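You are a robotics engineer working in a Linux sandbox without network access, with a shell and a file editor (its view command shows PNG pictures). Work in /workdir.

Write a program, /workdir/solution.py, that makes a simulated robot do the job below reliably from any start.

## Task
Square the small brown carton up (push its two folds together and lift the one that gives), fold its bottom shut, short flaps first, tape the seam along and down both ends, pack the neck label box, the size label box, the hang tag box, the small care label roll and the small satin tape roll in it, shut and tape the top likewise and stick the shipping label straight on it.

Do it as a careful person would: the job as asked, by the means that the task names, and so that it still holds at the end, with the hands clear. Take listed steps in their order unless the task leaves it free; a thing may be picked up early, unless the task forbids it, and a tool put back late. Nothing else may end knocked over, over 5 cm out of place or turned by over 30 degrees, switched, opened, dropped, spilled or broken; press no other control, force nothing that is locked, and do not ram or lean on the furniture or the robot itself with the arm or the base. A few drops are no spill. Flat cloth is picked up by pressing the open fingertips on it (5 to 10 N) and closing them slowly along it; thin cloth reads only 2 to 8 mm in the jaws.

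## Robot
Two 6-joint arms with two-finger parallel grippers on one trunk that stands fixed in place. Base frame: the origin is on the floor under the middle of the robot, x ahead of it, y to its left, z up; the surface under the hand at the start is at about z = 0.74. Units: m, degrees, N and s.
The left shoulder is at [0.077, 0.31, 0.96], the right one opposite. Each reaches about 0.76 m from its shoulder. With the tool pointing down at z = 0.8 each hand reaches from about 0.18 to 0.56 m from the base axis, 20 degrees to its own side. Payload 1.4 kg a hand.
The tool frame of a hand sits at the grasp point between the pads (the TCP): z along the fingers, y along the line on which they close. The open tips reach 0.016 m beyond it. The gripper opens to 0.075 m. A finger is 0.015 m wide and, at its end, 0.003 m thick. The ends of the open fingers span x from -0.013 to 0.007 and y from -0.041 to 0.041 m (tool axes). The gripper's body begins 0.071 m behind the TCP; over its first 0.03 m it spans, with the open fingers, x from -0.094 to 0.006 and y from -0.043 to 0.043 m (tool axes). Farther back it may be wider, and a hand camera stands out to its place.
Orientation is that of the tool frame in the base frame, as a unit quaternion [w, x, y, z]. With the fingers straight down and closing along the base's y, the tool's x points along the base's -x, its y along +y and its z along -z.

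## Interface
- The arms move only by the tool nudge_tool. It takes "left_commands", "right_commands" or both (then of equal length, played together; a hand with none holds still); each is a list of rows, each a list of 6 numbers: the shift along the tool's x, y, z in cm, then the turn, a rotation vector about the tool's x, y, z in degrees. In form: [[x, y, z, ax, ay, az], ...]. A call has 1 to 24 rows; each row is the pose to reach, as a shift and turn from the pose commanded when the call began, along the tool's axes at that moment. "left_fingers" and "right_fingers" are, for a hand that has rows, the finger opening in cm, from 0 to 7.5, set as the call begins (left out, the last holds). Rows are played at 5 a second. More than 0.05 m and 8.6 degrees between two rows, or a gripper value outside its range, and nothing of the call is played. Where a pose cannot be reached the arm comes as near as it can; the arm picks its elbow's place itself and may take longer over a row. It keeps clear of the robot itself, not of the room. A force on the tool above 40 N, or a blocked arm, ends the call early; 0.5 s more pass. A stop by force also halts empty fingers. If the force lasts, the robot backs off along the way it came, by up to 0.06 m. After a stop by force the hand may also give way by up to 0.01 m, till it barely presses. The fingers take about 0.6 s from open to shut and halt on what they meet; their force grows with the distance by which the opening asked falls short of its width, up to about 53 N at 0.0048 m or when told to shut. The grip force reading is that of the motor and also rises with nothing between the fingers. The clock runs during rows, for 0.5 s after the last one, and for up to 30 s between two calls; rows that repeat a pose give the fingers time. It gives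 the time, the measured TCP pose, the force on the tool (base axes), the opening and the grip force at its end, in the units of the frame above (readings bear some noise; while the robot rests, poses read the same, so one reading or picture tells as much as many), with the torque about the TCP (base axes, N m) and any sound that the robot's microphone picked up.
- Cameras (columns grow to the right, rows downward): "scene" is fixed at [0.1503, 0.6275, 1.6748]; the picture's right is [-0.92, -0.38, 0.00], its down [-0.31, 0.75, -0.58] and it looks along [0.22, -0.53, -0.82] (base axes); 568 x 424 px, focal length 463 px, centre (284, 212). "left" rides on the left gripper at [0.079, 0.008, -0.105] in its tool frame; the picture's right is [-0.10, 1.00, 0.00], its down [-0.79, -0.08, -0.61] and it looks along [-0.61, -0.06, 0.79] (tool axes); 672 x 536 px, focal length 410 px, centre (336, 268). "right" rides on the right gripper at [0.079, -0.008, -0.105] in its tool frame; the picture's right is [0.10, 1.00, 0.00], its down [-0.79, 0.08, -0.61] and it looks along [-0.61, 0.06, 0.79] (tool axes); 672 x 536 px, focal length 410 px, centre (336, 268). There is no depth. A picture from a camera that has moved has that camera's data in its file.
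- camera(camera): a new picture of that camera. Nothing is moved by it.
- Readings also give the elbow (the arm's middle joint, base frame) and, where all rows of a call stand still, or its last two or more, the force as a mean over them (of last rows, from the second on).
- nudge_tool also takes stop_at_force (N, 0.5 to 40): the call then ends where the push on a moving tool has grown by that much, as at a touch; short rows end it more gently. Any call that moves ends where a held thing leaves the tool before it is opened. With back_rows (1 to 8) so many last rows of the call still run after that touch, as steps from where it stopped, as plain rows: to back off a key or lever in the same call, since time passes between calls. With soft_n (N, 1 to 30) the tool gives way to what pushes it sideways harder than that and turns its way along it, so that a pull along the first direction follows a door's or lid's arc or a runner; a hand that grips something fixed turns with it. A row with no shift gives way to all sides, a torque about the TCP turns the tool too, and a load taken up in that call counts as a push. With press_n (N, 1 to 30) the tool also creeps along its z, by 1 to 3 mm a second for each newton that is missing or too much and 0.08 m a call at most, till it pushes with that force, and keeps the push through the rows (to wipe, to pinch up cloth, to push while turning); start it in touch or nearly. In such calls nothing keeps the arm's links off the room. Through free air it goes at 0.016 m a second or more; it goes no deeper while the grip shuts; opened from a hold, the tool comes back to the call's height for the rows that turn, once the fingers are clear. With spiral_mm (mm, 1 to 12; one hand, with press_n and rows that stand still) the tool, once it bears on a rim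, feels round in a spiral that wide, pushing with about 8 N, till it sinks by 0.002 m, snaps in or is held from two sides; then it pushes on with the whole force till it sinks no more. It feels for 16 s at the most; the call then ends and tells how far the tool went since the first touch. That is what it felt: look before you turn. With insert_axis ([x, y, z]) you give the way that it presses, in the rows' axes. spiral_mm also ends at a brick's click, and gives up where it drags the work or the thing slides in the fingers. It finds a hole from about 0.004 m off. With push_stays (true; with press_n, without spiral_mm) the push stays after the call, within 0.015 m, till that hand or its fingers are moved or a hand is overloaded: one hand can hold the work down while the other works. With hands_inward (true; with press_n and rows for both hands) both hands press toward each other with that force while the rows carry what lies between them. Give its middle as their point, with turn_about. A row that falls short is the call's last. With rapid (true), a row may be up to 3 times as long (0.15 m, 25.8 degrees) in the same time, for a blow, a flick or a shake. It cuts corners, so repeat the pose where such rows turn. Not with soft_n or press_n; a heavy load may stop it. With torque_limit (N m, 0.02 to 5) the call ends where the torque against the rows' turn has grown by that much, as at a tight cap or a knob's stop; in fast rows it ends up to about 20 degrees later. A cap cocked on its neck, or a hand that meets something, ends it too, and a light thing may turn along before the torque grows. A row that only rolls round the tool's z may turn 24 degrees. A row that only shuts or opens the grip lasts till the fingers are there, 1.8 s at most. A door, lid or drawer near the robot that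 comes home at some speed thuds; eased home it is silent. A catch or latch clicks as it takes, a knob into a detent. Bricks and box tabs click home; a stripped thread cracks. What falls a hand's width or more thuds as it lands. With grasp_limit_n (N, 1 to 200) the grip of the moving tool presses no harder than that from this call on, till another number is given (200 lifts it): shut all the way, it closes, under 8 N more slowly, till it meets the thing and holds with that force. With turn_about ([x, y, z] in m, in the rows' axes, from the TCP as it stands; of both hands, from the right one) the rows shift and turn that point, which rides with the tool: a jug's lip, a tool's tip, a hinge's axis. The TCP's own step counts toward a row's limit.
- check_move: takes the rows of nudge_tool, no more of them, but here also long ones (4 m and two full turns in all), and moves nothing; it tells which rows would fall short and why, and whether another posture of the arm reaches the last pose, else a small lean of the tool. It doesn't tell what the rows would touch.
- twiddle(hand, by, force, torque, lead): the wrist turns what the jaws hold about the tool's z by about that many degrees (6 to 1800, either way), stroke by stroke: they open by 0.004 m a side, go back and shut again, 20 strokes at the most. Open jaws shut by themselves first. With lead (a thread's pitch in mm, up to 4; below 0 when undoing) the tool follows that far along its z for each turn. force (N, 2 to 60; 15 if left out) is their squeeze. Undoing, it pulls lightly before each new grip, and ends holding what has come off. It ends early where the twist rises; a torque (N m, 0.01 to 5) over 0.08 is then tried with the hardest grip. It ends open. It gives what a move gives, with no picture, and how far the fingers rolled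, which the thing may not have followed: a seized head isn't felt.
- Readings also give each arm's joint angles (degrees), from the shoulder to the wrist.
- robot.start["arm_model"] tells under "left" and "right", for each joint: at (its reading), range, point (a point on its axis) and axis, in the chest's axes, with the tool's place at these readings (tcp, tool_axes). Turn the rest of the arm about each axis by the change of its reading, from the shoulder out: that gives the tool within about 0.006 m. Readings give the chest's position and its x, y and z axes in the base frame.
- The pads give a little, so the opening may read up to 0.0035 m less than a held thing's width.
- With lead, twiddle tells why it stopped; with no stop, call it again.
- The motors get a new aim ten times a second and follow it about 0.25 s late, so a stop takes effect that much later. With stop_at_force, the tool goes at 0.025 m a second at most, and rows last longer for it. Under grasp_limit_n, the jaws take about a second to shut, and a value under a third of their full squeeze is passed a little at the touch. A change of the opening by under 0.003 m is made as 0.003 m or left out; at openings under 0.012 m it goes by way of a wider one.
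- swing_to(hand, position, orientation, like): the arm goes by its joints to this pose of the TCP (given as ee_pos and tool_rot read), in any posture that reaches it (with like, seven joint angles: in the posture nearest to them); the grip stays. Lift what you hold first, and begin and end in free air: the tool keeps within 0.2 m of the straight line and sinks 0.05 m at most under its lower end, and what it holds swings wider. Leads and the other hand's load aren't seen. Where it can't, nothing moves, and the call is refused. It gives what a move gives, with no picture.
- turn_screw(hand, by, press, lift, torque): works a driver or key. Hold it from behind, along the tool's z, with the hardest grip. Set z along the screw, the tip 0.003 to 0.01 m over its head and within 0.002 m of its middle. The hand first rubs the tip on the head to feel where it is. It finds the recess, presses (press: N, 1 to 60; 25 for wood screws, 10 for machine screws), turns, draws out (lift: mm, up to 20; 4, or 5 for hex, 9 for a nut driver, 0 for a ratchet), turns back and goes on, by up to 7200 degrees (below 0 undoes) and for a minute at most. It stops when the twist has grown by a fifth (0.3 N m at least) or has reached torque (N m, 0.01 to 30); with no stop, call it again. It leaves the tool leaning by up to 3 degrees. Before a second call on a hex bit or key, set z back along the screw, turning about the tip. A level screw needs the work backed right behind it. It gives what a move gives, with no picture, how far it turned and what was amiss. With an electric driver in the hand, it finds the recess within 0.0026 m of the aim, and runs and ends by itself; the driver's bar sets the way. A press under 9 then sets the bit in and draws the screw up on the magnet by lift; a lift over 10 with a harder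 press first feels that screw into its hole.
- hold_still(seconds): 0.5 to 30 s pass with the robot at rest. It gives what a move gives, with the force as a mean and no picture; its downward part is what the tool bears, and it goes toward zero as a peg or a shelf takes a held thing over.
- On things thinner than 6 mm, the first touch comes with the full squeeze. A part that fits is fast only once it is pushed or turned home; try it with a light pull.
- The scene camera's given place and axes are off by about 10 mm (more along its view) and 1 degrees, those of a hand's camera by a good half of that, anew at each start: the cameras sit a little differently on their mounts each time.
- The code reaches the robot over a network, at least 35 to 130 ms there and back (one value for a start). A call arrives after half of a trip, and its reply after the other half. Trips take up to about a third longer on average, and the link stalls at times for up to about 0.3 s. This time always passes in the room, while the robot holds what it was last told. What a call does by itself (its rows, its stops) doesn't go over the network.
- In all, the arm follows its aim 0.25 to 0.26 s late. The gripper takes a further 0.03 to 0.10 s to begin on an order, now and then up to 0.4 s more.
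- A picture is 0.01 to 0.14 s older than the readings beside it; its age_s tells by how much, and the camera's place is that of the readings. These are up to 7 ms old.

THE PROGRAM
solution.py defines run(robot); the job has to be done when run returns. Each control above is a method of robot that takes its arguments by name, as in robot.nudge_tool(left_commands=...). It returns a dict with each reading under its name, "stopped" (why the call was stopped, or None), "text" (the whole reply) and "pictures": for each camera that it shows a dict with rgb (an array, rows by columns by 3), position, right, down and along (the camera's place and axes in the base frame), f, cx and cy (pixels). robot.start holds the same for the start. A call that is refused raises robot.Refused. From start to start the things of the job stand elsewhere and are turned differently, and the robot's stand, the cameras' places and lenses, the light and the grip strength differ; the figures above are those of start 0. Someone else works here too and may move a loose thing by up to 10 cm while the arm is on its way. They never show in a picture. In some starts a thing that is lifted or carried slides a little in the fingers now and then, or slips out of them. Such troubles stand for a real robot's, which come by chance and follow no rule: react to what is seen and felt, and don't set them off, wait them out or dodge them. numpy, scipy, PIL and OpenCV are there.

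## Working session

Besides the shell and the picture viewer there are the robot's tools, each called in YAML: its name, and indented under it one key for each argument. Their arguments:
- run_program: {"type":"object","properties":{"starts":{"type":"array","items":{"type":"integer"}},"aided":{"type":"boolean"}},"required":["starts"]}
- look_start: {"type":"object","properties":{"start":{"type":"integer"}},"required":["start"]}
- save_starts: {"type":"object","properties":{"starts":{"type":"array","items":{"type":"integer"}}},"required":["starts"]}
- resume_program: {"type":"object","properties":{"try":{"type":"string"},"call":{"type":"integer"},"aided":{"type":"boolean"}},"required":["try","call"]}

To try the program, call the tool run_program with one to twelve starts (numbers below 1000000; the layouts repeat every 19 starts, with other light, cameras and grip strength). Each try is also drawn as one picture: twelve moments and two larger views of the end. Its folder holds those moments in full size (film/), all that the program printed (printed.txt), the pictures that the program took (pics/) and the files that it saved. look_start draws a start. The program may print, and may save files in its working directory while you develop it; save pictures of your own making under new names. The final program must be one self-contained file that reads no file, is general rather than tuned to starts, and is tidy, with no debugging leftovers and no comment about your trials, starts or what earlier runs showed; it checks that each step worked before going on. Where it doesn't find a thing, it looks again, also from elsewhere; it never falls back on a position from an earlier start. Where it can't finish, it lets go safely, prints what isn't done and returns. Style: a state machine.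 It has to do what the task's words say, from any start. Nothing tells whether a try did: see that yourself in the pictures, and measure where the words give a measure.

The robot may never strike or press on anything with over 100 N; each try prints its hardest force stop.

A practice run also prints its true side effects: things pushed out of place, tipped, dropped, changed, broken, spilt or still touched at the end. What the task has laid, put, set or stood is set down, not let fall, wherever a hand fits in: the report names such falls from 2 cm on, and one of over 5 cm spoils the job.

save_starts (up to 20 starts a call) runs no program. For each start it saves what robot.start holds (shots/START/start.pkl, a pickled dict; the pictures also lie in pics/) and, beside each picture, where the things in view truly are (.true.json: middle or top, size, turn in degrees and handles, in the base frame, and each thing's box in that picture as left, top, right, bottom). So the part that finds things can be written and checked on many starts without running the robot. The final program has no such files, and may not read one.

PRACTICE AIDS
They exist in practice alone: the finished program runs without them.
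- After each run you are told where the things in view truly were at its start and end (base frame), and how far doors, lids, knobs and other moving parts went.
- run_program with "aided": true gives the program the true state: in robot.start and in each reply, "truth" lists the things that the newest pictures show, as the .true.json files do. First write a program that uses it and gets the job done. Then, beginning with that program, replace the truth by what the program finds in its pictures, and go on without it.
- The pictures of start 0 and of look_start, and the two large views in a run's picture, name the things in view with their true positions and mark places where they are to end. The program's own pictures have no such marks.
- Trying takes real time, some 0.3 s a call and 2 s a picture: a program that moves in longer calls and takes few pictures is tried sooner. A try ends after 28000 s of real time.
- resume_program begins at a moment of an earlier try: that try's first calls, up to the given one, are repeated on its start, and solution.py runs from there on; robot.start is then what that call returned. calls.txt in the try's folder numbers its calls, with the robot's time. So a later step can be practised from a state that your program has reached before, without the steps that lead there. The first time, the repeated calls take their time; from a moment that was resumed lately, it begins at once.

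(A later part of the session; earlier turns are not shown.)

run_program:
  starts: [136,137,138,139,140,141,142,143,144,145,146,147]

```text
start 136: the program ran to its end; ended at 1029 s after 558 calls; force stops 0; side effects: none; picture: runs/102_start136/film.png
truly, at the start (base frame, m): small brown carton middle [0.42, -0.015, 0.742], turned -90.0 degrees; neck label box middle [0.3, 0.376, 0.757], turned -133.0 degrees; small brown carton inside top [0.375, -0.015, 0.818], turned -90.0 degrees; size label box middle [0.315, 0.215, 0.755], turned 57.0 degrees; hang tag box middle [0.492, 0.145, 0.758], turned -1.0 degrees; small care label roll middle [0.595, 0.227, 0.756], turned 124.0 degrees; small satin tape roll middle [0.611, -0.019, 0.756], turned -65.0 degrees; shipping label middle [0.583, -0.345, 0.815], turned -90.0 degrees; small brown carton back bottom flap middle [0.331, -0.165, 0.751], turned to 0.0 degrees (shut 90.0, open 0.0); small brown carton front bottom flap middle [0.331, -0.015, 0.742], turned to 0.0 degrees (shut 90.0, open 0.0); small brown carton back wall middle [0.42, -0.165, 0.751], turned to 178.0 degrees (shut 90.0, open 0.0); small brown carton left bottom flap middle [0.335, 0.02, 0.748], turned to 0.0 degrees (shut 90.0, open 0.0); small brown carton left wall middle [0.42, 0.02, 0.748], turned to 2.0 degrees (shut 90.0, open 0.0); small brown carton back top flap middle [0.509, -0.165, 0.751], turned to 0.0 degrees (shut 90.0, open 0.0); small brown carton front top flap middle [0.509, -0.015, 0.742], turned to 0.0 degrees (shut 90.0, open 0.0); small brown carton left top flap middle [0.505, 0.02, 0.748], turned to 0.0 degrees (shut 90.0, open 0.0)
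truly, at the end (base frame, m): small brown carton middle [0.491, 0.041, 0.792], turned -45.0 degrees; shipping label middle [0.459, 0.013, 0.845], turned 45.0 degrees; red tape gun middle [0.433, -0.479, 0.769], turned 2.0 degrees; label feeder middle [0.616, -0.345, 0.777], turned -90.0 degrees; small brown carton left wall middle [0.36, 0.064, 0.792], turned to 87.8 degrees (shut 90.0, open 0.0); small brown carton back wall middle [0.386, -0.071, 0.792], turned to 92.2 degrees (shut 90.0, open 0.0); small brown carton left top flap middle [0.388, 0.038, 0.839], turned to 89.9 degrees (shut 90.0, open 0.0); small brown carton back top flap middle [0.413, -0.045, 0.843], turned to 90.0 degrees (shut 90.0, open 0.0); small brown carton right top flap middle [0.49, -0.069, 0.839], turned to 90.0 degrees (shut 90.0, open 0.0); small brown carton right wall middle [0.517, -0.095, 0.792], turned to 87.8 degrees (shut 90.0, open 0.0)
truly, parts that move: small brown carton back bottom flap turns from 90 (shut) to 0 (open) degrees: 0 at the start, -13.3 to 90.3 on the way, 90 at the end; small brown carton front bottom flap turns from 90 (shut) to 0 (open) degrees: 0 at the start, 0 to 90.3 on the way, 90 at the end; small brown carton back wall turns from 90 (shut) to 0 (open) degrees: 178 at the start, 45 to 178 on the way, 92.2 at the end; small brown carton left bottom flap turns from 90 (shut) to 0 (open) degrees: 0 at the start, -1.4 to 104.1 on the way, 89.7 at the end; small brown carton left wall turns from 90 (shut) to 0 (open) degrees: 2 at the start, 2 to 135 on the way, 87.8 at the end; small brown carton back top flap turns from 90 (shut) to 0 (open) degrees: 0 at the start, -0.1 to 90.3 on the way, 90 at the end; small brown carton front top flap turns from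 90 (shut) to 0 (open) degrees: 0 at the start, -1.4 to 90.3 on the way, 90.3 at the end; small brown carton left top flap turns from 90 (shut) to 0 (open) degrees: 0 at the start, -1.4 to 105 on the way, 89.9 at the end
pack: a move was stopped (stopped in row 4 (left hand): the held thing left the tool; the commanded pose is now the measured one)
The job is done.

start 137: the program ran to its end; ended at 1023 s after 500 calls; force stops 0; side effects: none; picture: runs/102_start137/film.png
truly, at the start (base frame, m): small brown carton middle [0.296, 0.101, 0.742], turned -68.0 degrees; neck label box middle [0.181, 0.462, 0.757], turned 92.0 degrees; small brown carton inside top [0.254, 0.085, 0.818], turned -68.0 degrees; size label box middle [0.303, 0.369, 0.755], turned -107.0 degrees; hang tag box middle [0.455, 0.343, 0.758], turned -160.0 degrees; small care label roll middle [0.424, 0.496, 0.756], turned 71.0 degrees; small satin tape roll middle [0.554, 0.179, 0.756], turned 5.0 degrees; shipping label middle [0.551, -0.241, 0.815], turned -111.0 degrees; small brown carton front bottom flap middle [0.213, 0.068, 0.742], turned to 0.0 degrees (shut 90.0, open 0.0); small brown carton left bottom flap middle [0.204, 0.103, 0.748], turned to 0.0 degrees (shut 90.0, open 0.0); small brown carton left wall middle [0.283, 0.134, 0.748], turned to 2.0 degrees (shut 90.0, open 0.0); small brown carton back bottom flap middle [0.268, -0.071, 0.751], turned to 0.0 degrees (shut 90.0, open 0.0); small brown carton back wall middle [0.351, -0.038, 0.751], turned to 178.0 degrees (shut 90.0, open 0.0); small brown carton front top flap middle [0.379, 0.134, 0.742], turned to 0.0 degrees (shut 90.0, open 0.0); small brown carton left top flap middle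 [0.362, 0.165, 0.748], turned to 0.0 degrees (shut 90.0, open 0.0); small brown carton back top flap middle [0.434, -0.006, 0.751], turned to 0.0 degrees (shut 90.0, open 0.0)
truly, at the end (base frame, m): small brown carton middle [0.478, 0.024, 0.792], turned -98.0 degrees; shipping label middle [0.444, 0.023, 0.845], turned -10.0 degrees; red tape gun middle [0.333, -0.399, 0.769], turned -9.0 degrees; small brown carton left wall middle [0.417, 0.142, 0.792], turned to 87.4 degrees (shut 90.0, open 0.0); small brown carton left top flap middle [0.413, 0.104, 0.839], turned to 89.9 degrees (shut 90.0, open 0.0); label feeder middle [0.582, -0.253, 0.777], turned -111.0 degrees; small brown carton right wall middle [0.385, -0.079, 0.792], turned to 87.4 degrees (shut 90.0, open 0.0); small brown carton back top flap middle [0.362, 0.034, 0.843], turned to 89.9 degrees (shut 90.0, open 0.0); small brown carton right top flap middle [0.389, -0.041, 0.839], turned to 89.9 degrees (shut 90.0, open 0.0); small brown carton back wall middle [0.325, 0.039, 0.792], turned to 92.6 degrees (shut 90.0, open 0.0); small brown carton front top flap middle [0.44, 0.029, 0.843], turned to 90.2 degrees (shut 90.0, open 0.0)
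truly, parts that move: small brown carton front bottom flap turns from 90 (shut) to 0 (open) degrees: 0 at the start, 0 to 90.3 on the way, 90 at the end; small brown carton left bottom flap turns from 90 (shut) to 0 (open) degrees: 0 at the start, -0.5 to 105.7 on the way, 89.7 at the end; small brown carton left wall turns from 90 (shut) to 0 (open) degrees: 2 at the start, 2 to 135 on the way, 87.4 at the end; small brown carton back bottom flap turns from 90 (shut) to 0 (open) degrees: 0 at the start, -13.6 to 90.3 on the way, 90 at the end; small brown carton back wall turns from 90 (shut) to 0 (open) degrees: 178 at the start, 45 to 178 on the way, 92.6 at the end; small brown carton front top flap turns from 90 (shut) to 0 (open) degrees: 0 at the start, -1.5 to 90.3 on the way, 90.2 at the end; small brown carton left top flap turns from 90 (shut) to 0 (open) degrees: 0 at the start, -1.2 to 106.6 on the way, 89.9 at the end; small brown carton back top flap turns from 90 (shut) to 0 (open) degrees: 0 at the start, 0 to 90.3 on the way, 89.9 at the end
The job is done.

start 138: the program ran to its end; ended at 1338 s after 702 calls; force stops 0; side effects: none; picture: runs/102_start138/film.png
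truly, at the start (base frame, m): neck label box middle [0.505, 0.1, 0.757], turned 74.0 degrees; small brown carton inside top [0.401, -0.142, 0.818], turned -74.0 degrees; size label box middle [0.597, 0.041, 0.755], turned -98.0 degrees; hang tag box middle [0.528, 0.247, 0.758], turned 2.0 degrees; small care label roll middle [0.397, 0.094, 0.756], turned -67.0 degrees; small satin tape roll middle [0.359, 0.185, 0.756], turned -109.0 degrees; shipping label middle [0.627, -0.404, 0.815], turned -117.0 degrees; small brown carton right bottom flap middle [0.412, -0.331, 0.744], turned to -0.0 degrees (shut 90.0, open 0.0); small brown carton back bottom flap middle [0.399, -0.298, 0.751], turned to 0.0 degrees (shut 90.0, open 0.0); red tape gun middle [0.489, -0.601, 0.769], turned -10.0 degrees; small brown carton back wall middle [0.484, -0.274, 0.751], turned to 178.0 degrees (shut 90.0, open 0.0); small brown carton front bottom flap middle [0.358, -0.154, 0.742], turned to 0.0 degrees (shut 90.0, open 0.0); small brown carton left bottom flap middle [0.353, -0.119, 0.748], turned to 0.0 degrees (shut 90.0, open 0.0)
truly, at the end (base frame, m): small brown carton middle [0.473, 0.011, 0.792], turned -67.0 degrees; shipping label middle [0.433, -0.001, 0.845], turned 24.0 degrees; red tape gun middle [0.489, -0.601, 0.769], turned -9.0 degrees; small brown carton right top flap middle [0.431, -0.09, 0.839], turned to 89.8 degrees (shut 90.0, open 0.0); small brown carton right wall middle [0.447, -0.124, 0.792], turned to 87.9 degrees (shut 90.0, open 0.0); small brown carton left wall middle [0.36, 0.082, 0.792], turned to 87.9 degrees (shut 90.0, open 0.0); small brown carton back top flap middle [0.369, -0.039, 0.843], turned to 90.0 degrees (shut 90.0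, open 0.0); small brown carton back wall middle [0.334, -0.054, 0.792], turned to 92.1 degrees (shut 90.0, open 0.0); small brown carton left top flap middle [0.376, 0.047, 0.839], turned to 89.8 degrees (shut 90.0, open 0.0); label feeder middle [0.656, -0.419, 0.777], turned -117.0 degrees
truly, parts that move: small brown carton right bottom flap turns from 90 (shut) to 0 (open) degrees: -0 at the start, -0.2 to 116.2 on the way, 89.7 at the end; small brown carton back bottom flap turns from 90 (shut) to 0 (open) degrees: 0 at the start, -13.7 to 90.3 on the way, 90 at the end; small brown carton back wall turns from 90 (shut) to 0 (open) degrees: 178 at the start, 45 to 178 on the way, 92.1 at the end; small brown carton front bottom flap turns from 90 (shut) to 0 (open) degrees: 0 at the start, 0 to 90.3 on the way, 90 at the end; small brown carton left bottom flap turns from 90 (shut) to 0 (open) degrees: 0 at the start, -0.6 to 105.5 on the way, 89.7 at the end; small brown carton back top flap turns from 90 (shut) to 0 (open) degrees: 0 at the start, 0 to 90.3 on the way, 90 at the end; small brown carton left wall turns from 90 (shut) to 0 (open) degrees: 2 at the start, 2 to 135 on the way, 87.9 at the end; small brown carton left top flap turns from 90 (shut) to 0 (open) degrees: 0 at the start, -0.9 to 106.3 on the way, 89.8 at the end
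pack: the fingers did not close on the care label roll
pack: the fingers did not close on the care label roll
pack: the fingers did not close on the care label roll
run_tape: the tape broke on the way
lay_gun_down: something is in the way
The job is done.

start 139: the program ran to its end; ended at 615 s after 342 calls; force stops 0; side effects: none; picture: runs/102_start139/film.png
truly, at the start (base frame, m): small brown carton middle [0.339, 0.009, 0.742], turned -123.0 degrees; neck label box middle [0.41, 0.203, 0.757], turned -78.0 degrees; small brown carton inside top [0.302, 0.033, 0.818], turned -123.0 degrees; size label box middle [0.212, 0.432, 0.755], turned -60.0 degrees; hang tag box middle [0.426, 0.453, 0.758], turned -14.0 degrees; small care label roll middle [0.389, 0.332, 0.756], turned -14.0 degrees; small satin tape roll middle [0.252, 0.277, 0.756], turned 135.0 degrees; shipping label middle [0.502, -0.223, 0.815], turned -92.0 degrees; small brown carton front bottom flap middle [0.265, 0.057, 0.742], turned to 0.0 degrees (shut 90.0, open 0.0); small brown carton left bottom flap middle [0.287, 0.084, 0.748], turned to 0.0 degrees (shut 90.0, open 0.0); small brown carton back bottom flap middle [0.183, -0.069, 0.751], turned to 0.0 degrees (shut 90.0, open 0.0); small brown carton left wall middle [0.359, 0.038, 0.748], turned to 2.0 degrees (shut 90.0, open 0.0); small brown carton back wall middle [0.258, -0.117, 0.751], turned to 178.0 degrees (shut 90.0, open 0.0); small brown carton front top flap middle [0.414, -0.04, 0.742], turned to 0.0 degrees (shut 90.0, open 0.0); small brown carton left top flap middle [0.43, -0.008, 0.748], turned to 0.0 degrees (shut 90.0, open 0.0); small brown carton back top flap middle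 [0.332, -0.166, 0.751], turned to 0.0 degrees (shut 90.0, open 0.0)
truly, at the end (base frame, m): small brown carton middle [0.421, 0.012, 0.742], turned -112.0 degrees; neck label box middle [0.639, -0.061, 0.757], turned -151.0 degrees; small brown carton inside top [0.379, 0.029, 0.818], turned -112.0 degrees; size label box middle [0.212, 0.432, 0.755], turned -60.0 degrees; hang tag box middle [0.426, 0.453, 0.758], turned -14.0 degrees; small care label roll middle [0.389, 0.332, 0.756], turned -14.0 degrees; small satin tape roll middle [0.252, 0.277, 0.756], turned 135.0 degrees; shipping label middle [0.503, -0.223, 0.815], turned -92.0 degrees; red tape gun middle [0.322, -0.42, 0.769], turned -8.0 degrees; small brown carton right wall middle [0.352, -0.16, 0.744], turned to 2.0 degrees (shut 90.0, open 0.0); small brown carton right top flap middle [0.431, -0.191, 0.744], turned to -0.0 degrees (shut 90.0, open 0.0); label feeder middle [0.536, -0.224, 0.777], turned -92.0 degrees; small brown carton back wall middle [0.365, -0.127, 0.751], turned to 178.0 degrees (shut 90.0, open 0.0); small brown carton back top flap middle [0.447, -0.16, 0.751], turned to -0.5 degrees (shut 90.0, open 0.0); small brown carton back bottom flap middle [0.282, -0.094, 0.751], turned to 0.3 degrees (shut 90.0, open 0.0); small brown carton left bottom flap middle [0.355, 0.076, 0.748], turned to 0.0 degrees (shut 90.0, open 0.0)
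truly, parts that move: small brown carton front bottom flap turns from 90 (shut) to 0 (open) degrees: 0 at the start, 0 to 0.2 on the way, 0.2 at the end; small brown carton left bottom flap turns from 90 (shut) to 0 (open) degrees: 0 at the start, 0 to 0 on the way, 0 at the end; small brown carton back bottom flap turns from 90 (shut) to 0 (open) degrees: 0 at the start, 0 to 0.4 on the way, 0.3 at the end; small brown carton left wall turns from 90 (shut) to 0 (open) degrees: 2 at the start, 2 to 2 on the way, 2 at the end; small brown carton back wall turns from 90 (shut) to 0 (open) degrees: 178 at the start, 178 to 178 on the way, 178 at the end; small brown carton front top flap turns from 90 (shut) to 0 (open) degrees: 0 at the start, 0 to 0.1 on the way, 0.1 at the end; small brown carton left top flap turns from 90 (shut) to 0 (open) degrees: 0 at the start, 0 to 0 on the way, 0 at the end; small brown carton back top flap turns from 90 (shut) to 0 (open) degrees: 0 at the start, -0.6 to 0 on the way, -0.5 at the end
drag_blank: no headway
drag_blank: no headway
drag_blank: no headway
drag_blank: no headway
drag_blank: no headway
drag_blank: no headway
Not done: carton squared up; bottom shut and taped; goods packed; top shut and taped; label stuck on; tape gun put back

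start 140: the program ran to its end; ended at 1071 s after 570 calls; force stops 0; side effects: none; picture: runs/102_start140/film.png
truly, at the start (base frame, m): small brown carton middle [0.335, -0.003, 0.742], turned -87.0 degrees; neck label box middle [0.322, 0.181, 0.757], turned -19.0 degrees; small brown carton inside top [0.29, -0.006, 0.818], turned -87.0 degrees; size label box middle [0.365, 0.431, 0.755], turned -167.0 degrees; hang tag box middle [0.584, 0.002, 0.758], turned -90.0 degrees; small care label roll middle [0.416, 0.265, 0.756], turned -94.0 degrees; small satin tape roll middle [0.654, 0.303, 0.756], turned -13.0 degrees; shipping label middle [0.668, -0.317, 0.815], turned -88.0 degrees; small brown carton front bottom flap middle [0.246, -0.008, 0.742], turned to 0.0 degrees (shut 90.0, open 0.0); small brown carton left bottom flap middle [0.248, 0.027, 0.748], turned to 0.0 degrees (shut 90.0, open 0.0); small brown carton left wall middle [0.333, 0.032, 0.748], turned to 2.0 degrees (shut 90.0, open 0.0); small brown carton back bottom flap middle [0.254, -0.158, 0.751], turned to 0.0 degrees (shut 90.0, open 0.0); small brown carton back wall middle [0.343, -0.153, 0.751], turned to 178.0 degrees (shut 90.0, open 0.0); small brown carton left top flap middle [0.418, 0.036, 0.748], turned to 0.0 degrees (shut 90.0, open 0.0); small brown carton right bottom flap middle [0.26, -0.193, 0.744], turned to -0.0 degrees (shut 90.0, open 0.0); small brown carton front top flap middle [0.423, 0.001, 0.742], turned to 0.0 degrees (shut 90.0, open 0.0)
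truly, at the end (base frame, m): small brown carton middle [0.49, 0.035, 0.792], turned -46.0 degrees; shipping label middle [0.453, 0.005, 0.845], turned 45.0 degrees; red tape gun middle [0.432, -0.447, 0.769], turned 12.0 degrees; small brown carton back wall middle [0.384, -0.076, 0.792], turned to 92.3 degrees (shut 90.0, open 0.0); small brown carton left wall middle [0.359, 0.059, 0.792], turned to 87.7 degrees (shut 90.0, open 0.0); small brown carton back top flap middle [0.412, -0.05, 0.843], turned to 90.0 degrees (shut 90.0, open 0.0); small brown carton left top flap middle [0.387, 0.033, 0.839], turned to 89.9 degrees (shut 90.0, open 0.0); small brown carton right top flap middle [0.488, -0.074, 0.839], turned to 89.9 degrees (shut 90.0, open 0.0); small brown carton right wall middle [0.515, -0.101, 0.792], turned to 87.7 degrees (shut 90.0, open 0.0)
truly, parts that move: small brown carton front bottom flap turns from 90 (shut) to 0 (open) degrees: 0 at the start, 0 to 90.3 on the way, 90 at the end; small brown carton left bottom flap turns from 90 (shut) to 0 (open) degrees: 0 at the start, -1.2 to 106.3 on the way, 89.7 at the end; small brown carton left wall turns from 90 (shut) to 0 (open) degrees: 2 at the start, 2 to 135 on the way, 87.7 at the end; small brown carton back bottom flap turns from 90 (shut) to 0 (open) degrees: 0 at the start, -13.9 to 90.3 on the way, 90 at the end; small brown carton back wall turns from 90 (shut) to 0 (open) degrees: 178 at the start, 45 to 178 on the way, 92.3 at the end; small brown carton left top flap turns from 90 (shut) to 0 (open) degrees: 0 at the start, -1 to 105.1 on the way, 89.9 at the end; small brown carton right bottom flap turns from 90 (shut) to 0 (open) degrees: -0 at the start, -0.5 to 115.4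 on the way, 89.7 at the end; small brown carton front top flap turns from 90 (shut) to 0 (open) degrees: 0 at the start, -2.1 to 90.3 on the way, 90.2 at the end
pack: the size label box is not where it was
The job is done.

start 141: the program ran to its end; ended at 758 s after 408 calls; force stops 1, the hardest at 40 N; side effects: none; picture: runs/102_start141/film.png
truly, at the start (base frame, m): small brown carton middle [0.472, -0.066, 0.742], turned -94.0 degrees; neck label box middle [0.448, 0.207, 0.757], turned -88.0 degrees; small brown carton inside top [0.427, -0.062, 0.818], turned -94.0 degrees; size label box middle [0.697, 0.233, 0.755], turned 112.0 degrees; hang tag box middle [0.726, -0.075, 0.758], turned 53.0 degrees; small care label roll middle [0.528, 0.103, 0.756], turned 179.0 degrees; small satin tape roll middle [0.64, 0.057, 0.756], turned 59.0 degrees; shipping label middle [0.787, -0.368, 0.815], turned -92.0 degrees; small brown carton back bottom flap middle [0.372, -0.208, 0.751], turned to 0.0 degrees (shut 90.0, open 0.0); small brown carton front bottom flap middle [0.383, -0.059, 0.742], turned to 0.0 degrees (shut 90.0, open 0.0); small brown carton left bottom flap middle [0.39, -0.024, 0.748], turned to 0.0 degrees (shut 90.0, open 0.0); small brown carton right bottom flap middle [0.373, -0.243, 0.744], turned to -0.0 degrees (shut 90.0, open 0.0); small brown carton back wall middle [0.46, -0.215, 0.751], turned to 178.0 degrees (shut 90.0, open 0.0); small brown carton left wall middle [0.474, -0.031, 0.748], turned to 2.0 degrees (shut 90.0, open 0.0); small brown carton right wall middle [0.457, -0.25, 0.744], turned to 2.0 degrees (shut 90.0, open 0.0); small brown carton back top flap middle [0.549,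 -0.222, 0.751], turned to 0.0 degrees (shut 90.0, open 0.0)
truly, at the end (base frame, m): small brown carton middle [0.521, 0.01, 0.792], turned -90.0 degrees; hang tag box middle [0.726, -0.075, 0.758], turned 53.0 degrees; small care label roll middle [0.549, 0.326, 0.756], turned -155.0 degrees; small satin tape roll middle [0.549, 0.421, 0.756], turned 96.0 degrees; shipping label middle [0.787, -0.368, 0.815], turned -92.0 degrees; small brown carton left top flap middle [0.445, 0.12, 0.877], turned to -1.5 degrees (shut 90.0, open 0.0); small brown carton right top flap middle [0.444, -0.104, 0.877], turned to 0.8 degrees (shut 90.0, open 0.0); red tape gun middle [0.573, -0.509, 0.769], turned 8.0 degrees; small brown carton left wall middle [0.445, 0.119, 0.792], turned to 87.5 degrees (shut 90.0, open 0.0); small brown carton right wall middle [0.444, -0.105, 0.792], turned to 87.5 degrees (shut 90.0, open 0.0); small brown carton back top flap middle [0.368, 0.004, 0.881], turned to 0.2 degrees (shut 90.0, open 0.0); small brown carton left bottom flap middle [0.446, 0.081, 0.746], turned to 89.8 degrees (shut 90.0, open 0.0)
truly, parts that move: small brown carton back bottom flap turns from 90 (shut) to 0 (open) degrees: 0 at the start, -11.8 to 90.3 on the way, 90.1 at the end; small brown carton front bottom flap turns from 90 (shut) to 0 (open) degrees: 0 at the start, 0 to 90.3 on the way, 90.1 at the end; small brown carton left bottom flap turns from 90 (shut) to 0 (open) degrees: 0 at the start, -0.3 to 108.3 on the way, 89.8 at the end; small brown carton right bottom flap turns from 90 (shut) to 0 (open) degrees: -0 at the start, -0.5 to 114.7 on the way, 89.8 at the end; small brown carton back wall turns from 90 (shut) to 0 (open) degrees: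 178 at the start, 45 to 178 on the way, 92.5 at the end; small brown carton left wall turns from 90 (shut) to 0 (open) degrees: 2 at the start, 2 to 135 on the way, 87.5 at the end; small brown carton right wall turns from 90 (shut) to 0 (open) degrees: 2 at the start, 2 to 135 on the way, 87.5 at the end; small brown carton back top flap turns from 90 (shut) to 0 (open) degrees: 0 at the start, -0.4 to 2.7 on the way, 0.2 at the end
clear_space: a move was stopped (stopped in row 4 (right hand): the force on the tool passed its limit at 40 N (the readings are from after the stop); the commanded pose is now the measured one)
there is no better place for the hang tag box yet
there is no better place for the hang tag box yet
there is no better place for the hang tag box yet
pack: the hang tag box is out of reach
pack: the hang tag box is out of reach
pack: the hang tag box is out of reach
pack: the hang tag box is out of reach
pack: the hang tag box is out of reach
pack: the hang tag box is out of reach
Not done: goods packed; top shut and taped; label stuck on

start 142: the program ran to its end; ended at 1001 s after 498 calls; force stops 0; side effects: none; picture: runs/102_start142/film.png
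truly, at the start (base frame, m): small brown carton middle [0.348, 0.054, 0.742], turned -92.0 degrees; neck label box middle [0.33, 0.415, 0.757], turned -146.0 degrees; small brown carton inside top [0.304, 0.056, 0.818], turned -92.0 degrees; size label box middle [0.58, 0.444, 0.755], turned -122.0 degrees; hang tag box middle [0.463, 0.244, 0.758], turned 116.0 degrees; small care label roll middle [0.346, 0.282, 0.756], turned -72.0 degrees; small satin tape roll middle [0.451, 0.374, 0.756], turned -168.0 degrees; shipping label middle [0.646, -0.269, 0.815], turned -98.0 degrees; small brown carton back bottom flap middle [0.254, -0.092, 0.751], turned to 0.0 degrees (shut 90.0, open 0.0); small brown carton front bottom flap middle [0.26, 0.057, 0.742], turned to 0.0 degrees (shut 90.0, open 0.0); small brown carton back wall middle [0.343, -0.096, 0.751], turned to 178.0 degrees (shut 90.0, open 0.0); small brown carton left bottom flap middle [0.265, 0.092, 0.748], turned to 0.0 degrees (shut 90.0, open 0.0); small brown carton left wall middle [0.35, 0.089, 0.748], turned to 2.0 degrees (shut 90.0, open 0.0); small brown carton back top flap middle [0.431, -0.099, 0.751], turned to 0.0 degrees (shut 90.0, open 0.0); small brown carton front top flap middle [0.437, 0.051, 0.742], turned to 0.0 degrees (shut 90.0, open 0.0); small brown carton left top flap middle [0.435, 0.086, 0.748], turned to 0.0 degrees (shut 90.0, open 0.0)
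truly, at the end (base frame, m): small brown carton middle [0.488, 0.007, 0.792], turned -68.0 degrees; shipping label middle [0.453, -0.005, 0.845], turned 22.0 degrees; red tape gun middle [0.406, -0.299, 0.769], turned 2.0 degrees; small brown carton right top flap middle [0.443, -0.094, 0.839], turned to 89.9 degrees (shut 90.0, open 0.0); small brown carton right wall middle [0.459, -0.129, 0.792], turned to 87.5 degrees (shut 90.0, open 0.0); small brown carton left wall middle [0.376, 0.079, 0.792], turned to 87.5 degrees (shut 90.0, open 0.0); small brown carton back top flap middle [0.383, -0.042, 0.843], turned to 90.0 degrees (shut 90.0, open 0.0); small brown carton left top flap middle [0.392, 0.044, 0.839], turned to 89.9 degrees (shut 90.0, open 0.0); small brown carton back wall middle [0.347, -0.056, 0.792], turned to 92.5 degrees (shut 90.0, open 0.0)
truly, parts that move: small brown carton back bottom flap turns from 90 (shut) to 0 (open) degrees: 0 at the start, -15.5 to 90.3 on the way, 90 at the end; small brown carton front bottom flap turns from 90 (shut) to 0 (open) degrees: 0 at the start, 0 to 90.3 on the way, 90 at the end; small brown carton back wall turns from 90 (shut) to 0 (open) degrees: 178 at the start, 45 to 178 on the way, 92.5 at the end; small brown carton left bottom flap turns from 90 (shut) to 0 (open) degrees: 0 at the start, -0.5 to 104.9 on the way, 89.7 at the end; small brown carton left wall turns from 90 (shut) to 0 (open) degrees: 2 at the start, 2 to 135 on the way, 87.5 at the end; small brown carton back top flap turns from 90 (shut) to 0 (open) degrees: 0 at the start, 0 to 90.3 on the way, 90 at the end; small brown carton front top flap turns from 90 (shut) to 0 (open) degrees: 0 at the start, -0.2 to 90.3 on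 the way, 90.3 at the end; small brown carton left top flap turns from 90 (shut) to 0 (open) degrees: 0 at the start, -1.3 to 104.5 on the way, 89.9 at the end
The job is done.

start 143: the program ran to its end; ended at 1020 s after 506 calls; force stops 0; side effects: none; picture: runs/102_start143/film.png
truly, at the start (base frame, m): small brown carton middle [0.367, -0.033, 0.742], turned -82.0 degrees; neck label box middle [0.344, 0.209, 0.757], turned 81.0 degrees; small brown carton inside top [0.323, -0.04, 0.818], turned -82.0 degrees; size label box middle [0.221, 0.183, 0.755], turned -72.0 degrees; hang tag box middle [0.525, 0.115, 0.758], turned -171.0 degrees; small care label roll middle [0.288, 0.385, 0.756], turned -104.0 degrees; small satin tape roll middle [0.488, 0.372, 0.756], turned 29.0 degrees; shipping label middle [0.597, -0.297, 0.815], turned -93.0 degrees; small brown carton back bottom flap middle [0.3, -0.194, 0.751], turned to 0.0 degrees (shut 90.0, open 0.0); small brown carton front bottom flap middle [0.279, -0.046, 0.742], turned to 0.0 degrees (shut 90.0, open 0.0); small brown carton back wall middle [0.388, -0.182, 0.751], turned to 178.0 degrees (shut 90.0, open 0.0); small brown carton left bottom flap middle [0.278, -0.011, 0.748], turned to 0.0 degrees (shut 90.0, open 0.0); small brown carton left wall middle [0.362, 0.002, 0.748], turned to 2.0 degrees (shut 90.0, open 0.0); small brown carton right bottom flap middle [0.309, -0.229, 0.744], turned to -0.0 degrees (shut 90.0, open 0.0); small brown carton right wall middle [0.394, -0.216, 0.744], turned to 2.0 degrees (shut 90.0, open 0.0); small brown carton back top flap middle [0.476, -0.169, 0.751], turned to 0.0 degrees (shut 90.0, open 0.0)
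truly, at the end (base frame, m): small brown carton middle [0.477, 0.004, 0.792], turned -68.0 degrees; shipping label middle [0.442, -0.014, 0.845], turned 22.0 degrees; red tape gun middle [0.354, -0.527, 0.769], turned 0.0 degrees; small brown carton right top flap middle [0.434, -0.096, 0.839], turned to 89.9 degrees (shut 90.0, open 0.0); small brown carton right wall middle [0.449, -0.131, 0.792], turned to 88.1 degrees (shut 90.0, open 0.0); small brown carton left wall middle [0.364, 0.076, 0.792], turned to 88.1 degrees (shut 90.0, open 0.0); small brown carton back top flap middle [0.372, -0.044, 0.843], turned to 90.0 degrees (shut 90.0, open 0.0); small brown carton back wall middle [0.336, -0.059, 0.792], turned to 91.9 degrees (shut 90.0, open 0.0); small brown carton left top flap middle [0.38, 0.041, 0.839], turned to 89.9 degrees (shut 90.0, open 0.0); label feeder middle [0.63, -0.299, 0.777], turned -93.0 degrees
truly, parts that move: small brown carton back bottom flap turns from 90 (shut) to 0 (open) degrees: 0 at the start, -14.2 to 90.3 on the way, 90 at the end; small brown carton front bottom flap turns from 90 (shut) to 0 (open) degrees: 0 at the start, 0 to 90.3 on the way, 90 at the end; small brown carton back wall turns from 90 (shut) to 0 (open) degrees: 178 at the start, 45 to 178 on the way, 91.9 at the end; small brown carton left bottom flap turns from 90 (shut) to 0 (open) degrees: 0 at the start, -0.5 to 104.3 on the way, 89.7 at the end; small brown carton left wall turns from 90 (shut) to 0 (open) degrees: 2 at the start, 2 to 135 on the way, 88.1 at the end; small brown carton right bottom flap turns from 90 (shut) to 0 (open) degrees: -0 at the start, -0.6 to 114.5 on the way, 89.7 at the end; small brown carton right wall turns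 from 90 (shut) to 0 (open) degrees: 2 at the start, 2 to 135 on the way, 88.1 at the end; small brown carton back top flap turns from 90 (shut) to 0 (open) degrees: 0 at the start, -0.1 to 90.3 on the way, 90 at the end
The job is done.

start 144: the program ran to its end; ended at 1055 s after 551 calls; force stops 0; side effects: none; picture: runs/102_start144/film.png
truly, at the start (base frame, m): small brown carton middle [0.417, -0.082, 0.742], turned -86.0 degrees; neck label box middle [0.559, 0.243, 0.757], turned 61.0 degrees; small brown carton inside top [0.372, -0.085, 0.818], turned -86.0 degrees; hang tag box middle [0.353, 0.115, 0.758], turned 98.0 degrees; small care label roll middle [0.385, 0.277, 0.756], turned 178.0 degrees; small satin tape roll middle [0.517, 0.112, 0.756], turned 46.0 degrees; shipping label middle [0.599, -0.407, 0.815], turned -103.0 degrees; small brown carton left bottom flap middle [0.33, -0.052, 0.748], turned to 0.0 degrees (shut 90.0, open 0.0); small brown carton front bottom flap middle [0.328, -0.088, 0.742], turned to 0.0 degrees (shut 90.0, open 0.0); small brown carton left wall middle [0.414, -0.047, 0.748], turned to 2.0 degrees (shut 90.0, open 0.0); small brown carton back bottom flap middle [0.337, -0.237, 0.751], turned to 0.0 degrees (shut 90.0, open 0.0); small brown carton back wall middle [0.426, -0.232, 0.751], turned to 178.0 degrees (shut 90.0, open 0.0); small brown carton left top flap middle [0.499, -0.042, 0.748], turned to 0.0 degrees (shut 90.0, open 0.0); small brown carton right bottom flap middle [0.343, -0.272, 0.744], turned to -0.0 degrees (shut 90.0, open 0.0); small brown carton front top flap middle [0.505, -0.076, 0.742], turned to 0.0 degrees (shut 90.0, open 0.0); small brown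 carton right wall middle [0.428, -0.267, 0.744], turned to 2.0 degrees (shut 90.0, open 0.0)
truly, at the end (base frame, m): small brown carton middle [0.483, 0.046, 0.792], turned -44.0 degrees; shipping label middle [0.449, 0.019, 0.845], turned 46.0 degrees; red tape gun middle [0.378, -0.491, 0.769], turned -10.0 degrees; label feeder middle [0.631, -0.415, 0.777], turned -103.0 degrees; small brown carton left wall middle [0.352, 0.067, 0.792], turned to 87.4 degrees (shut 90.0, open 0.0); small brown carton back wall middle [0.38, -0.068, 0.792], turned to 92.6 degrees (shut 90.0, open 0.0); small brown carton left top flap middle [0.38, 0.042, 0.839], turned to 89.9 degrees (shut 90.0, open 0.0); small brown carton back top flap middle [0.407, -0.041, 0.843], turned to 90.0 degrees (shut 90.0, open 0.0); small brown carton right top flap middle [0.483, -0.064, 0.839], turned to 89.9 degrees (shut 90.0, open 0.0); small brown carton right wall middle [0.512, -0.089, 0.792], turned to 87.4 degrees (shut 90.0, open 0.0)
truly, parts that move: small brown carton left bottom flap turns from 90 (shut) to 0 (open) degrees: 0 at the start, -0.6 to 105.4 on the way, 89.7 at the end; small brown carton front bottom flap turns from 90 (shut) to 0 (open) degrees: 0 at the start, 0 to 90.3 on the way, 90 at the end; small brown carton left wall turns from 90 (shut) to 0 (open) degrees: 2 at the start, 2 to 135 on the way, 87.4 at the end; small brown carton back bottom flap turns from 90 (shut) to 0 (open) degrees: 0 at the start, -14 to 90.3 on the way, 90 at the end; small brown carton back wall turns from 90 (shut) to 0 (open) degrees: 178 at the start, 45 to 178 on the way, 92.6 at the end; small brown carton left top flap turns from 90 (shut) to 0 (open) degrees: 0 at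 the start, -1 to 104.3 on the way, 89.9 at the end; small brown carton right bottom flap turns from 90 (shut) to 0 (open) degrees: -0 at the start, -0.6 to 115.9 on the way, 89.7 at the end; small brown carton front top flap turns from 90 (shut) to 0 (open) degrees: 0 at the start, -2.1 to 90.3 on the way, 90.2 at the end
pack: a move was stopped (stopped in row 4 (left hand): the held thing left the tool; the commanded pose is now the measured one)
The job is done.

start 145: the program ran to its end; ended at 1058 s after 548 calls; force stops 0; side effects: none; picture: runs/102_start145/film.png
truly, at the start (base frame, m): small brown carton middle [0.323, 0.005, 0.742], turned -70.0 degrees; neck label box middle [0.346, 0.199, 0.757], turned 178.0 degrees; small brown carton inside top [0.281, -0.01, 0.818], turned -70.0 degrees; size label box middle [0.284, 0.325, 0.755], turned 1.0 degrees; hang tag box middle [0.265, 0.418, 0.758], turned 157.0 degrees; small care label roll middle [0.53, 0.146, 0.756], turned 29.0 degrees; small satin tape roll middle [0.44, 0.352, 0.756], turned -160.0 degrees; shipping label middle [0.514, -0.286, 0.815], turned -72.0 degrees; small brown carton front bottom flap middle [0.239, -0.024, 0.742], turned to 0.0 degrees (shut 90.0, open 0.0); small brown carton left bottom flap middle [0.231, 0.01, 0.748], turned to 0.0 degrees (shut 90.0, open 0.0); small brown carton left wall middle [0.311, 0.038, 0.748], turned to 2.0 degrees (shut 90.0, open 0.0); small brown carton back bottom flap middle [0.289, -0.166, 0.751], turned to 0.0 degrees (shut 90.0, open 0.0); small brown carton back wall middle [0.373, -0.136, 0.751], turned to 178.0 degrees (shut 90.0, open 0.0); small brown carton left top flap middle [0.391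, 0.067, 0.748], turned to 0.0 degrees (shut 90.0, open 0.0); small brown carton front top flap middle [0.406, 0.035, 0.742], turned to 0.0 degrees (shut 90.0, open 0.0); small brown carton back top flap middle [0.457, -0.106, 0.751], turned to 0.0 degrees (shut 90.0, open 0.0)
truly, at the end (base frame, m): small brown carton middle [0.488, 0.039, 0.792], turned -45.0 degrees; shipping label middle [0.466, 0.01, 0.845], turned 46.0 degrees; red tape gun middle [0.453, -0.456, 0.769], turned 7.0 degrees; label feeder middle [0.547, -0.277, 0.777], turned -72.0 degrees; small brown carton back wall middle [0.383, -0.073, 0.792], turned to 91.8 degrees (shut 90.0, open 0.0); small brown carton left wall middle [0.357, 0.062, 0.792], turned to 88.2 degrees (shut 90.0, open 0.0); small brown carton back top flap middle [0.41, -0.046, 0.843], turned to 90.0 degrees (shut 90.0, open 0.0); small brown carton left top flap middle [0.384, 0.036, 0.839], turned to 89.9 degrees (shut 90.0, open 0.0); small brown carton right top flap middle [0.487, -0.07, 0.839], turned to 89.9 degrees (shut 90.0, open 0.0); small brown carton right wall middle [0.514, -0.096, 0.792], turned to 88.2 degrees (shut 90.0, open 0.0)
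truly, parts that move: small brown carton front bottom flap turns from 90 (shut) to 0 (open) degrees: 0 at the start, 0 to 90.3 on the way, 90 at the end; small brown carton left bottom flap turns from 90 (shut) to 0 (open) degrees: 0 at the start, -0.7 to 103.7 on the way, 89.7 at the end; small brown carton left wall turns from 90 (shut) to 0 (open) degrees: 2 at the start, 2 to 135 on the way, 88.2 at the end; small brown carton back bottom flap turns from 90 (shut) to 0 (open) degrees: 0 at the start, -14.6 to 90.3 on the way, 90 at the end; small brown carton back wall turns from 90 (shut) to 0 (open) degrees: 178 at the start, 45 to 178 on the way, 91.8 at the end; small brown carton left top flap turns from 90 (shut) to 0 (open) degrees: 0 at the start, -1.3 to 102.6 on the way, 89.9 at the end; small brown carton front top flap turns from 90 (shut) to 0 (open) degrees: 0 at the start, -0.6 to 90.3 on the way, 90.2 at the end; small brown carton back top flap turns from 90 (shut) to 0 (open) degrees: 0 at the start, 0 to 90.3 on the way, 90 at the end
The job is done.

start 146: the program ran to its end; ended at 1117 s after 590 calls; force stops 0; side effects: none; picture: runs/102_start146/film.png
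truly, at the start (base frame, m): small brown carton middle [0.483, 0.027, 0.742], turned -122.0 degrees; neck label box middle [0.485, 0.262, 0.757], turned 143.0 degrees; small brown carton inside top [0.445, 0.051, 0.818], turned -122.0 degrees; size label box middle [0.506, 0.418, 0.755], turned 114.0 degrees; hang tag box middle [0.628, 0.238, 0.758], turned 171.0 degrees; small care label roll middle [0.674, 0.095, 0.756], turned -109.0 degrees; small satin tape roll middle [0.366, 0.339, 0.756], turned 92.0 degrees; shipping label middle [0.698, -0.251, 0.815], turned -104.0 degrees; small brown carton back bottom flap middle [0.328, -0.054, 0.751], turned to 0.0 degrees (shut 90.0, open 0.0); small brown carton right bottom flap middle [0.313, -0.085, 0.744], turned to -0.0 degrees (shut 90.0, open 0.0); small brown carton back wall middle [0.404, -0.1, 0.751], turned to 178.0 degrees (shut 90.0, open 0.0); small brown carton right wall middle [0.385, -0.13, 0.744], turned to 2.0 degrees (shut 90.0, open 0.0); small brown carton front bottom flap middle [0.407, 0.074, 0.742], turned to 0.0 degrees (shut 90.0, open 0.0); small brown carton left bottom flap middle [0.429, 0.102, 0.748], turned to 0.0 degrees (shut 90.0, open 0.0); small brown carton back top flap middle [0.479, -0.147, 0.751], turned to 0.0 degrees (shut 90.0, open 0.0); small brown carton right top flap middle [0.457, -0.175, 0.744], turned to -0.0 degrees (shut 90.0, open 0.0)
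truly, at the end (base frame, m): small brown carton middle [0.468, 0.004, 0.792], turned -68.0 degrees; shipping label middle [0.433, -0.014, 0.846], turned 22.0 degrees; small brown carton right top flap middle [0.425, -0.097, 0.839], turned to 89.7 degrees (shut 90.0, open 0.0); small brown carton right wall middle [0.441, -0.131, 0.792], turned to 87.6 degrees (shut 90.0, open 0.0); red tape gun middle [0.579, -0.454, 0.769], turned 14.0 degrees; small brown carton left wall middle [0.356, 0.075, 0.792], turned to 87.6 degrees (shut 90.0, open 0.0); small brown carton back top flap middle [0.364, -0.046, 0.843], turned to 89.8 degrees (shut 90.0, open 0.0); small brown carton back wall middle [0.328, -0.06, 0.792], turned to 92.4 degrees (shut 90.0, open 0.0); small brown carton left top flap middle [0.372, 0.041, 0.839], turned to 89.7 degrees (shut 90.0, open 0.0)
truly, parts that move: small brown carton back bottom flap turns from 90 (shut) to 0 (open) degrees: 0 at the start, -12.1 to 90.3 on the way, 90 at the end; small brown carton right bottom flap turns from 90 (shut) to 0 (open) degrees: -0 at the start, -0.7 to 115 on the way, 89.7 at the end; small brown carton back wall turns from 90 (shut) to 0 (open) degrees: 178 at the start, 45 to 178 on the way, 92.4 at the end; small brown carton right wall turns from 90 (shut) to 0 (open) degrees: 2 at the start, 2 to 135 on the way, 87.6 at the end; small brown carton front bottom flap turns from 90 (shut) to 0 (open) degrees: 0 at the start, 0 to 90.3 on the way, 90 at the end; small brown carton left bottom flap turns from 90 (shut) to 0 (open) degrees: 0 at the start, -0.7 to 105.8 on the way, 89.7 at the end; small brown carton back top flap turns from 90 (shut) to 0 (open) degrees: 0 at the start, -0.1 to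 90.3 on the way, 89.8 at the end; small brown carton right top flap turns from 90 (shut) to 0 (open) degrees: -0 at the start, -1.5 to 110.5 on the way, 89.7 at the end
pack: the neck label box is not where it was
pack: a move was stopped (stopped in row 4 (left hand): the held thing left the tool; the commanded pose is now the measured one)
pack: a move was stopped (stopped in row 5 (left hand): the held thing left the tool; the commanded pose is now the measured one)
The job is done.

start 147: the program ran to its end; ended at 1075 s after 546 calls; force stops 0; side effects: none; picture: runs/102_start147/film.png
truly, at the start (base frame, m): small brown carton middle [0.399, 0.006, 0.742], turned -87.0 degrees; neck label box middle [0.381, 0.353, 0.757], turned 173.0 degrees; small brown carton inside top [0.355, 0.003, 0.818], turned -87.0 degrees; size label box middle [0.625, 0.164, 0.755], turned -144.0 degrees; hang tag box middle [0.655, 0.046, 0.758], turned 31.0 degrees; small care label roll middle [0.617, 0.35, 0.756], turned -60.0 degrees; small satin tape roll middle [0.444, 0.222, 0.756], turned -117.0 degrees; shipping label middle [0.671, -0.231, 0.815], turned -107.0 degrees; small brown carton left wall middle [0.398, 0.041, 0.748], turned to 2.0 degrees (shut 90.0, open 0.0); small brown carton left bottom flap middle [0.313, 0.036, 0.748], turned to 0.0 degrees (shut 90.0, open 0.0); small brown carton back bottom flap middle [0.319, -0.149, 0.751], turned to 0.0 degrees (shut 90.0, open 0.0); small brown carton front bottom flap middle [0.311, 0.001, 0.742], turned to 0.0 degrees (shut 90.0, open 0.0); small brown carton left top flap middle [0.482, 0.045, 0.748], turned to 0.0 degrees (shut 90.0, open 0.0); small brown carton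 back wall middle [0.408, -0.144, 0.751], turned to 178.0 degrees (shut 90.0, open 0.0); small brown carton front top flap middle [0.488, 0.011, 0.742], turned to 0.0 degrees (shut 90.0, open 0.0); small brown carton back top flap middle [0.496, -0.139, 0.751], turned to 0.0 degrees (shut 90.0, open 0.0)
truly, at the end (base frame, m): small brown carton middle [0.481, -0.015, 0.792], turned -83.0 degrees; shipping label middle [0.444, -0.02, 0.845], turned 8.0 degrees; red tape gun middle [0.555, -0.457, 0.769], turned 22.0 degrees; small brown carton right wall middle [0.419, -0.139, 0.792], turned to 87.4 degrees (shut 90.0, open 0.0); small brown carton right top flap middle [0.413, -0.101, 0.839], turned to 89.9 degrees (shut 90.0, open 0.0); small brown carton left wall middle [0.392, 0.083, 0.792], turned to 87.4 degrees (shut 90.0, open 0.0); small brown carton left top flap middle [0.398, 0.046, 0.839], turned to 89.9 degrees (shut 90.0, open 0.0); small brown carton back top flap middle [0.368, -0.035, 0.843], turned to 90.0 degrees (shut 90.0, open 0.0); small brown carton back wall middle [0.33, -0.04, 0.792], turned to 92.6 degrees (shut 90.0, open 0.0)
truly, parts that move: small brown carton left wall turns from 90 (shut) to 0 (open) degrees: 2 at the start, 2 to 135 on the way, 87.4 at the end; small brown carton left bottom flap turns from 90 (shut) to 0 (open) degrees: 0 at the start, -1.4 to 106.7 on the way, 89.7 at the end; small brown carton back bottom flap turns from 90 (shut) to 0 (open) degrees: 0 at the start, -13.2 to 90.3 on the way, 90 at the end; small brown carton front bottom flap turns from 90 (shut) to 0 (open) degrees: 0 at the start, 0 to 90.3 on the way, 90 at the end; small brown carton left top flap turns from 90 (shut) to 0 (open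) degrees: 0 at the start, -1.3 to 104.8 on the way, 89.9 at the end; small brown carton back wall turns from 90 (shut) to 0 (open) degrees: 178 at the start, 45 to 178 on the way, 92.6 at the end; small brown carton front top flap turns from 90 (shut) to 0 (open) degrees: 0 at the start, -2.8 to 90.3 on the way, 90.2 at the end; small brown carton back top flap turns from 90 (shut) to 0 (open) degrees: 0 at the start, -0.1 to 90.3 on the way, 90 at the end
The job is done.
```

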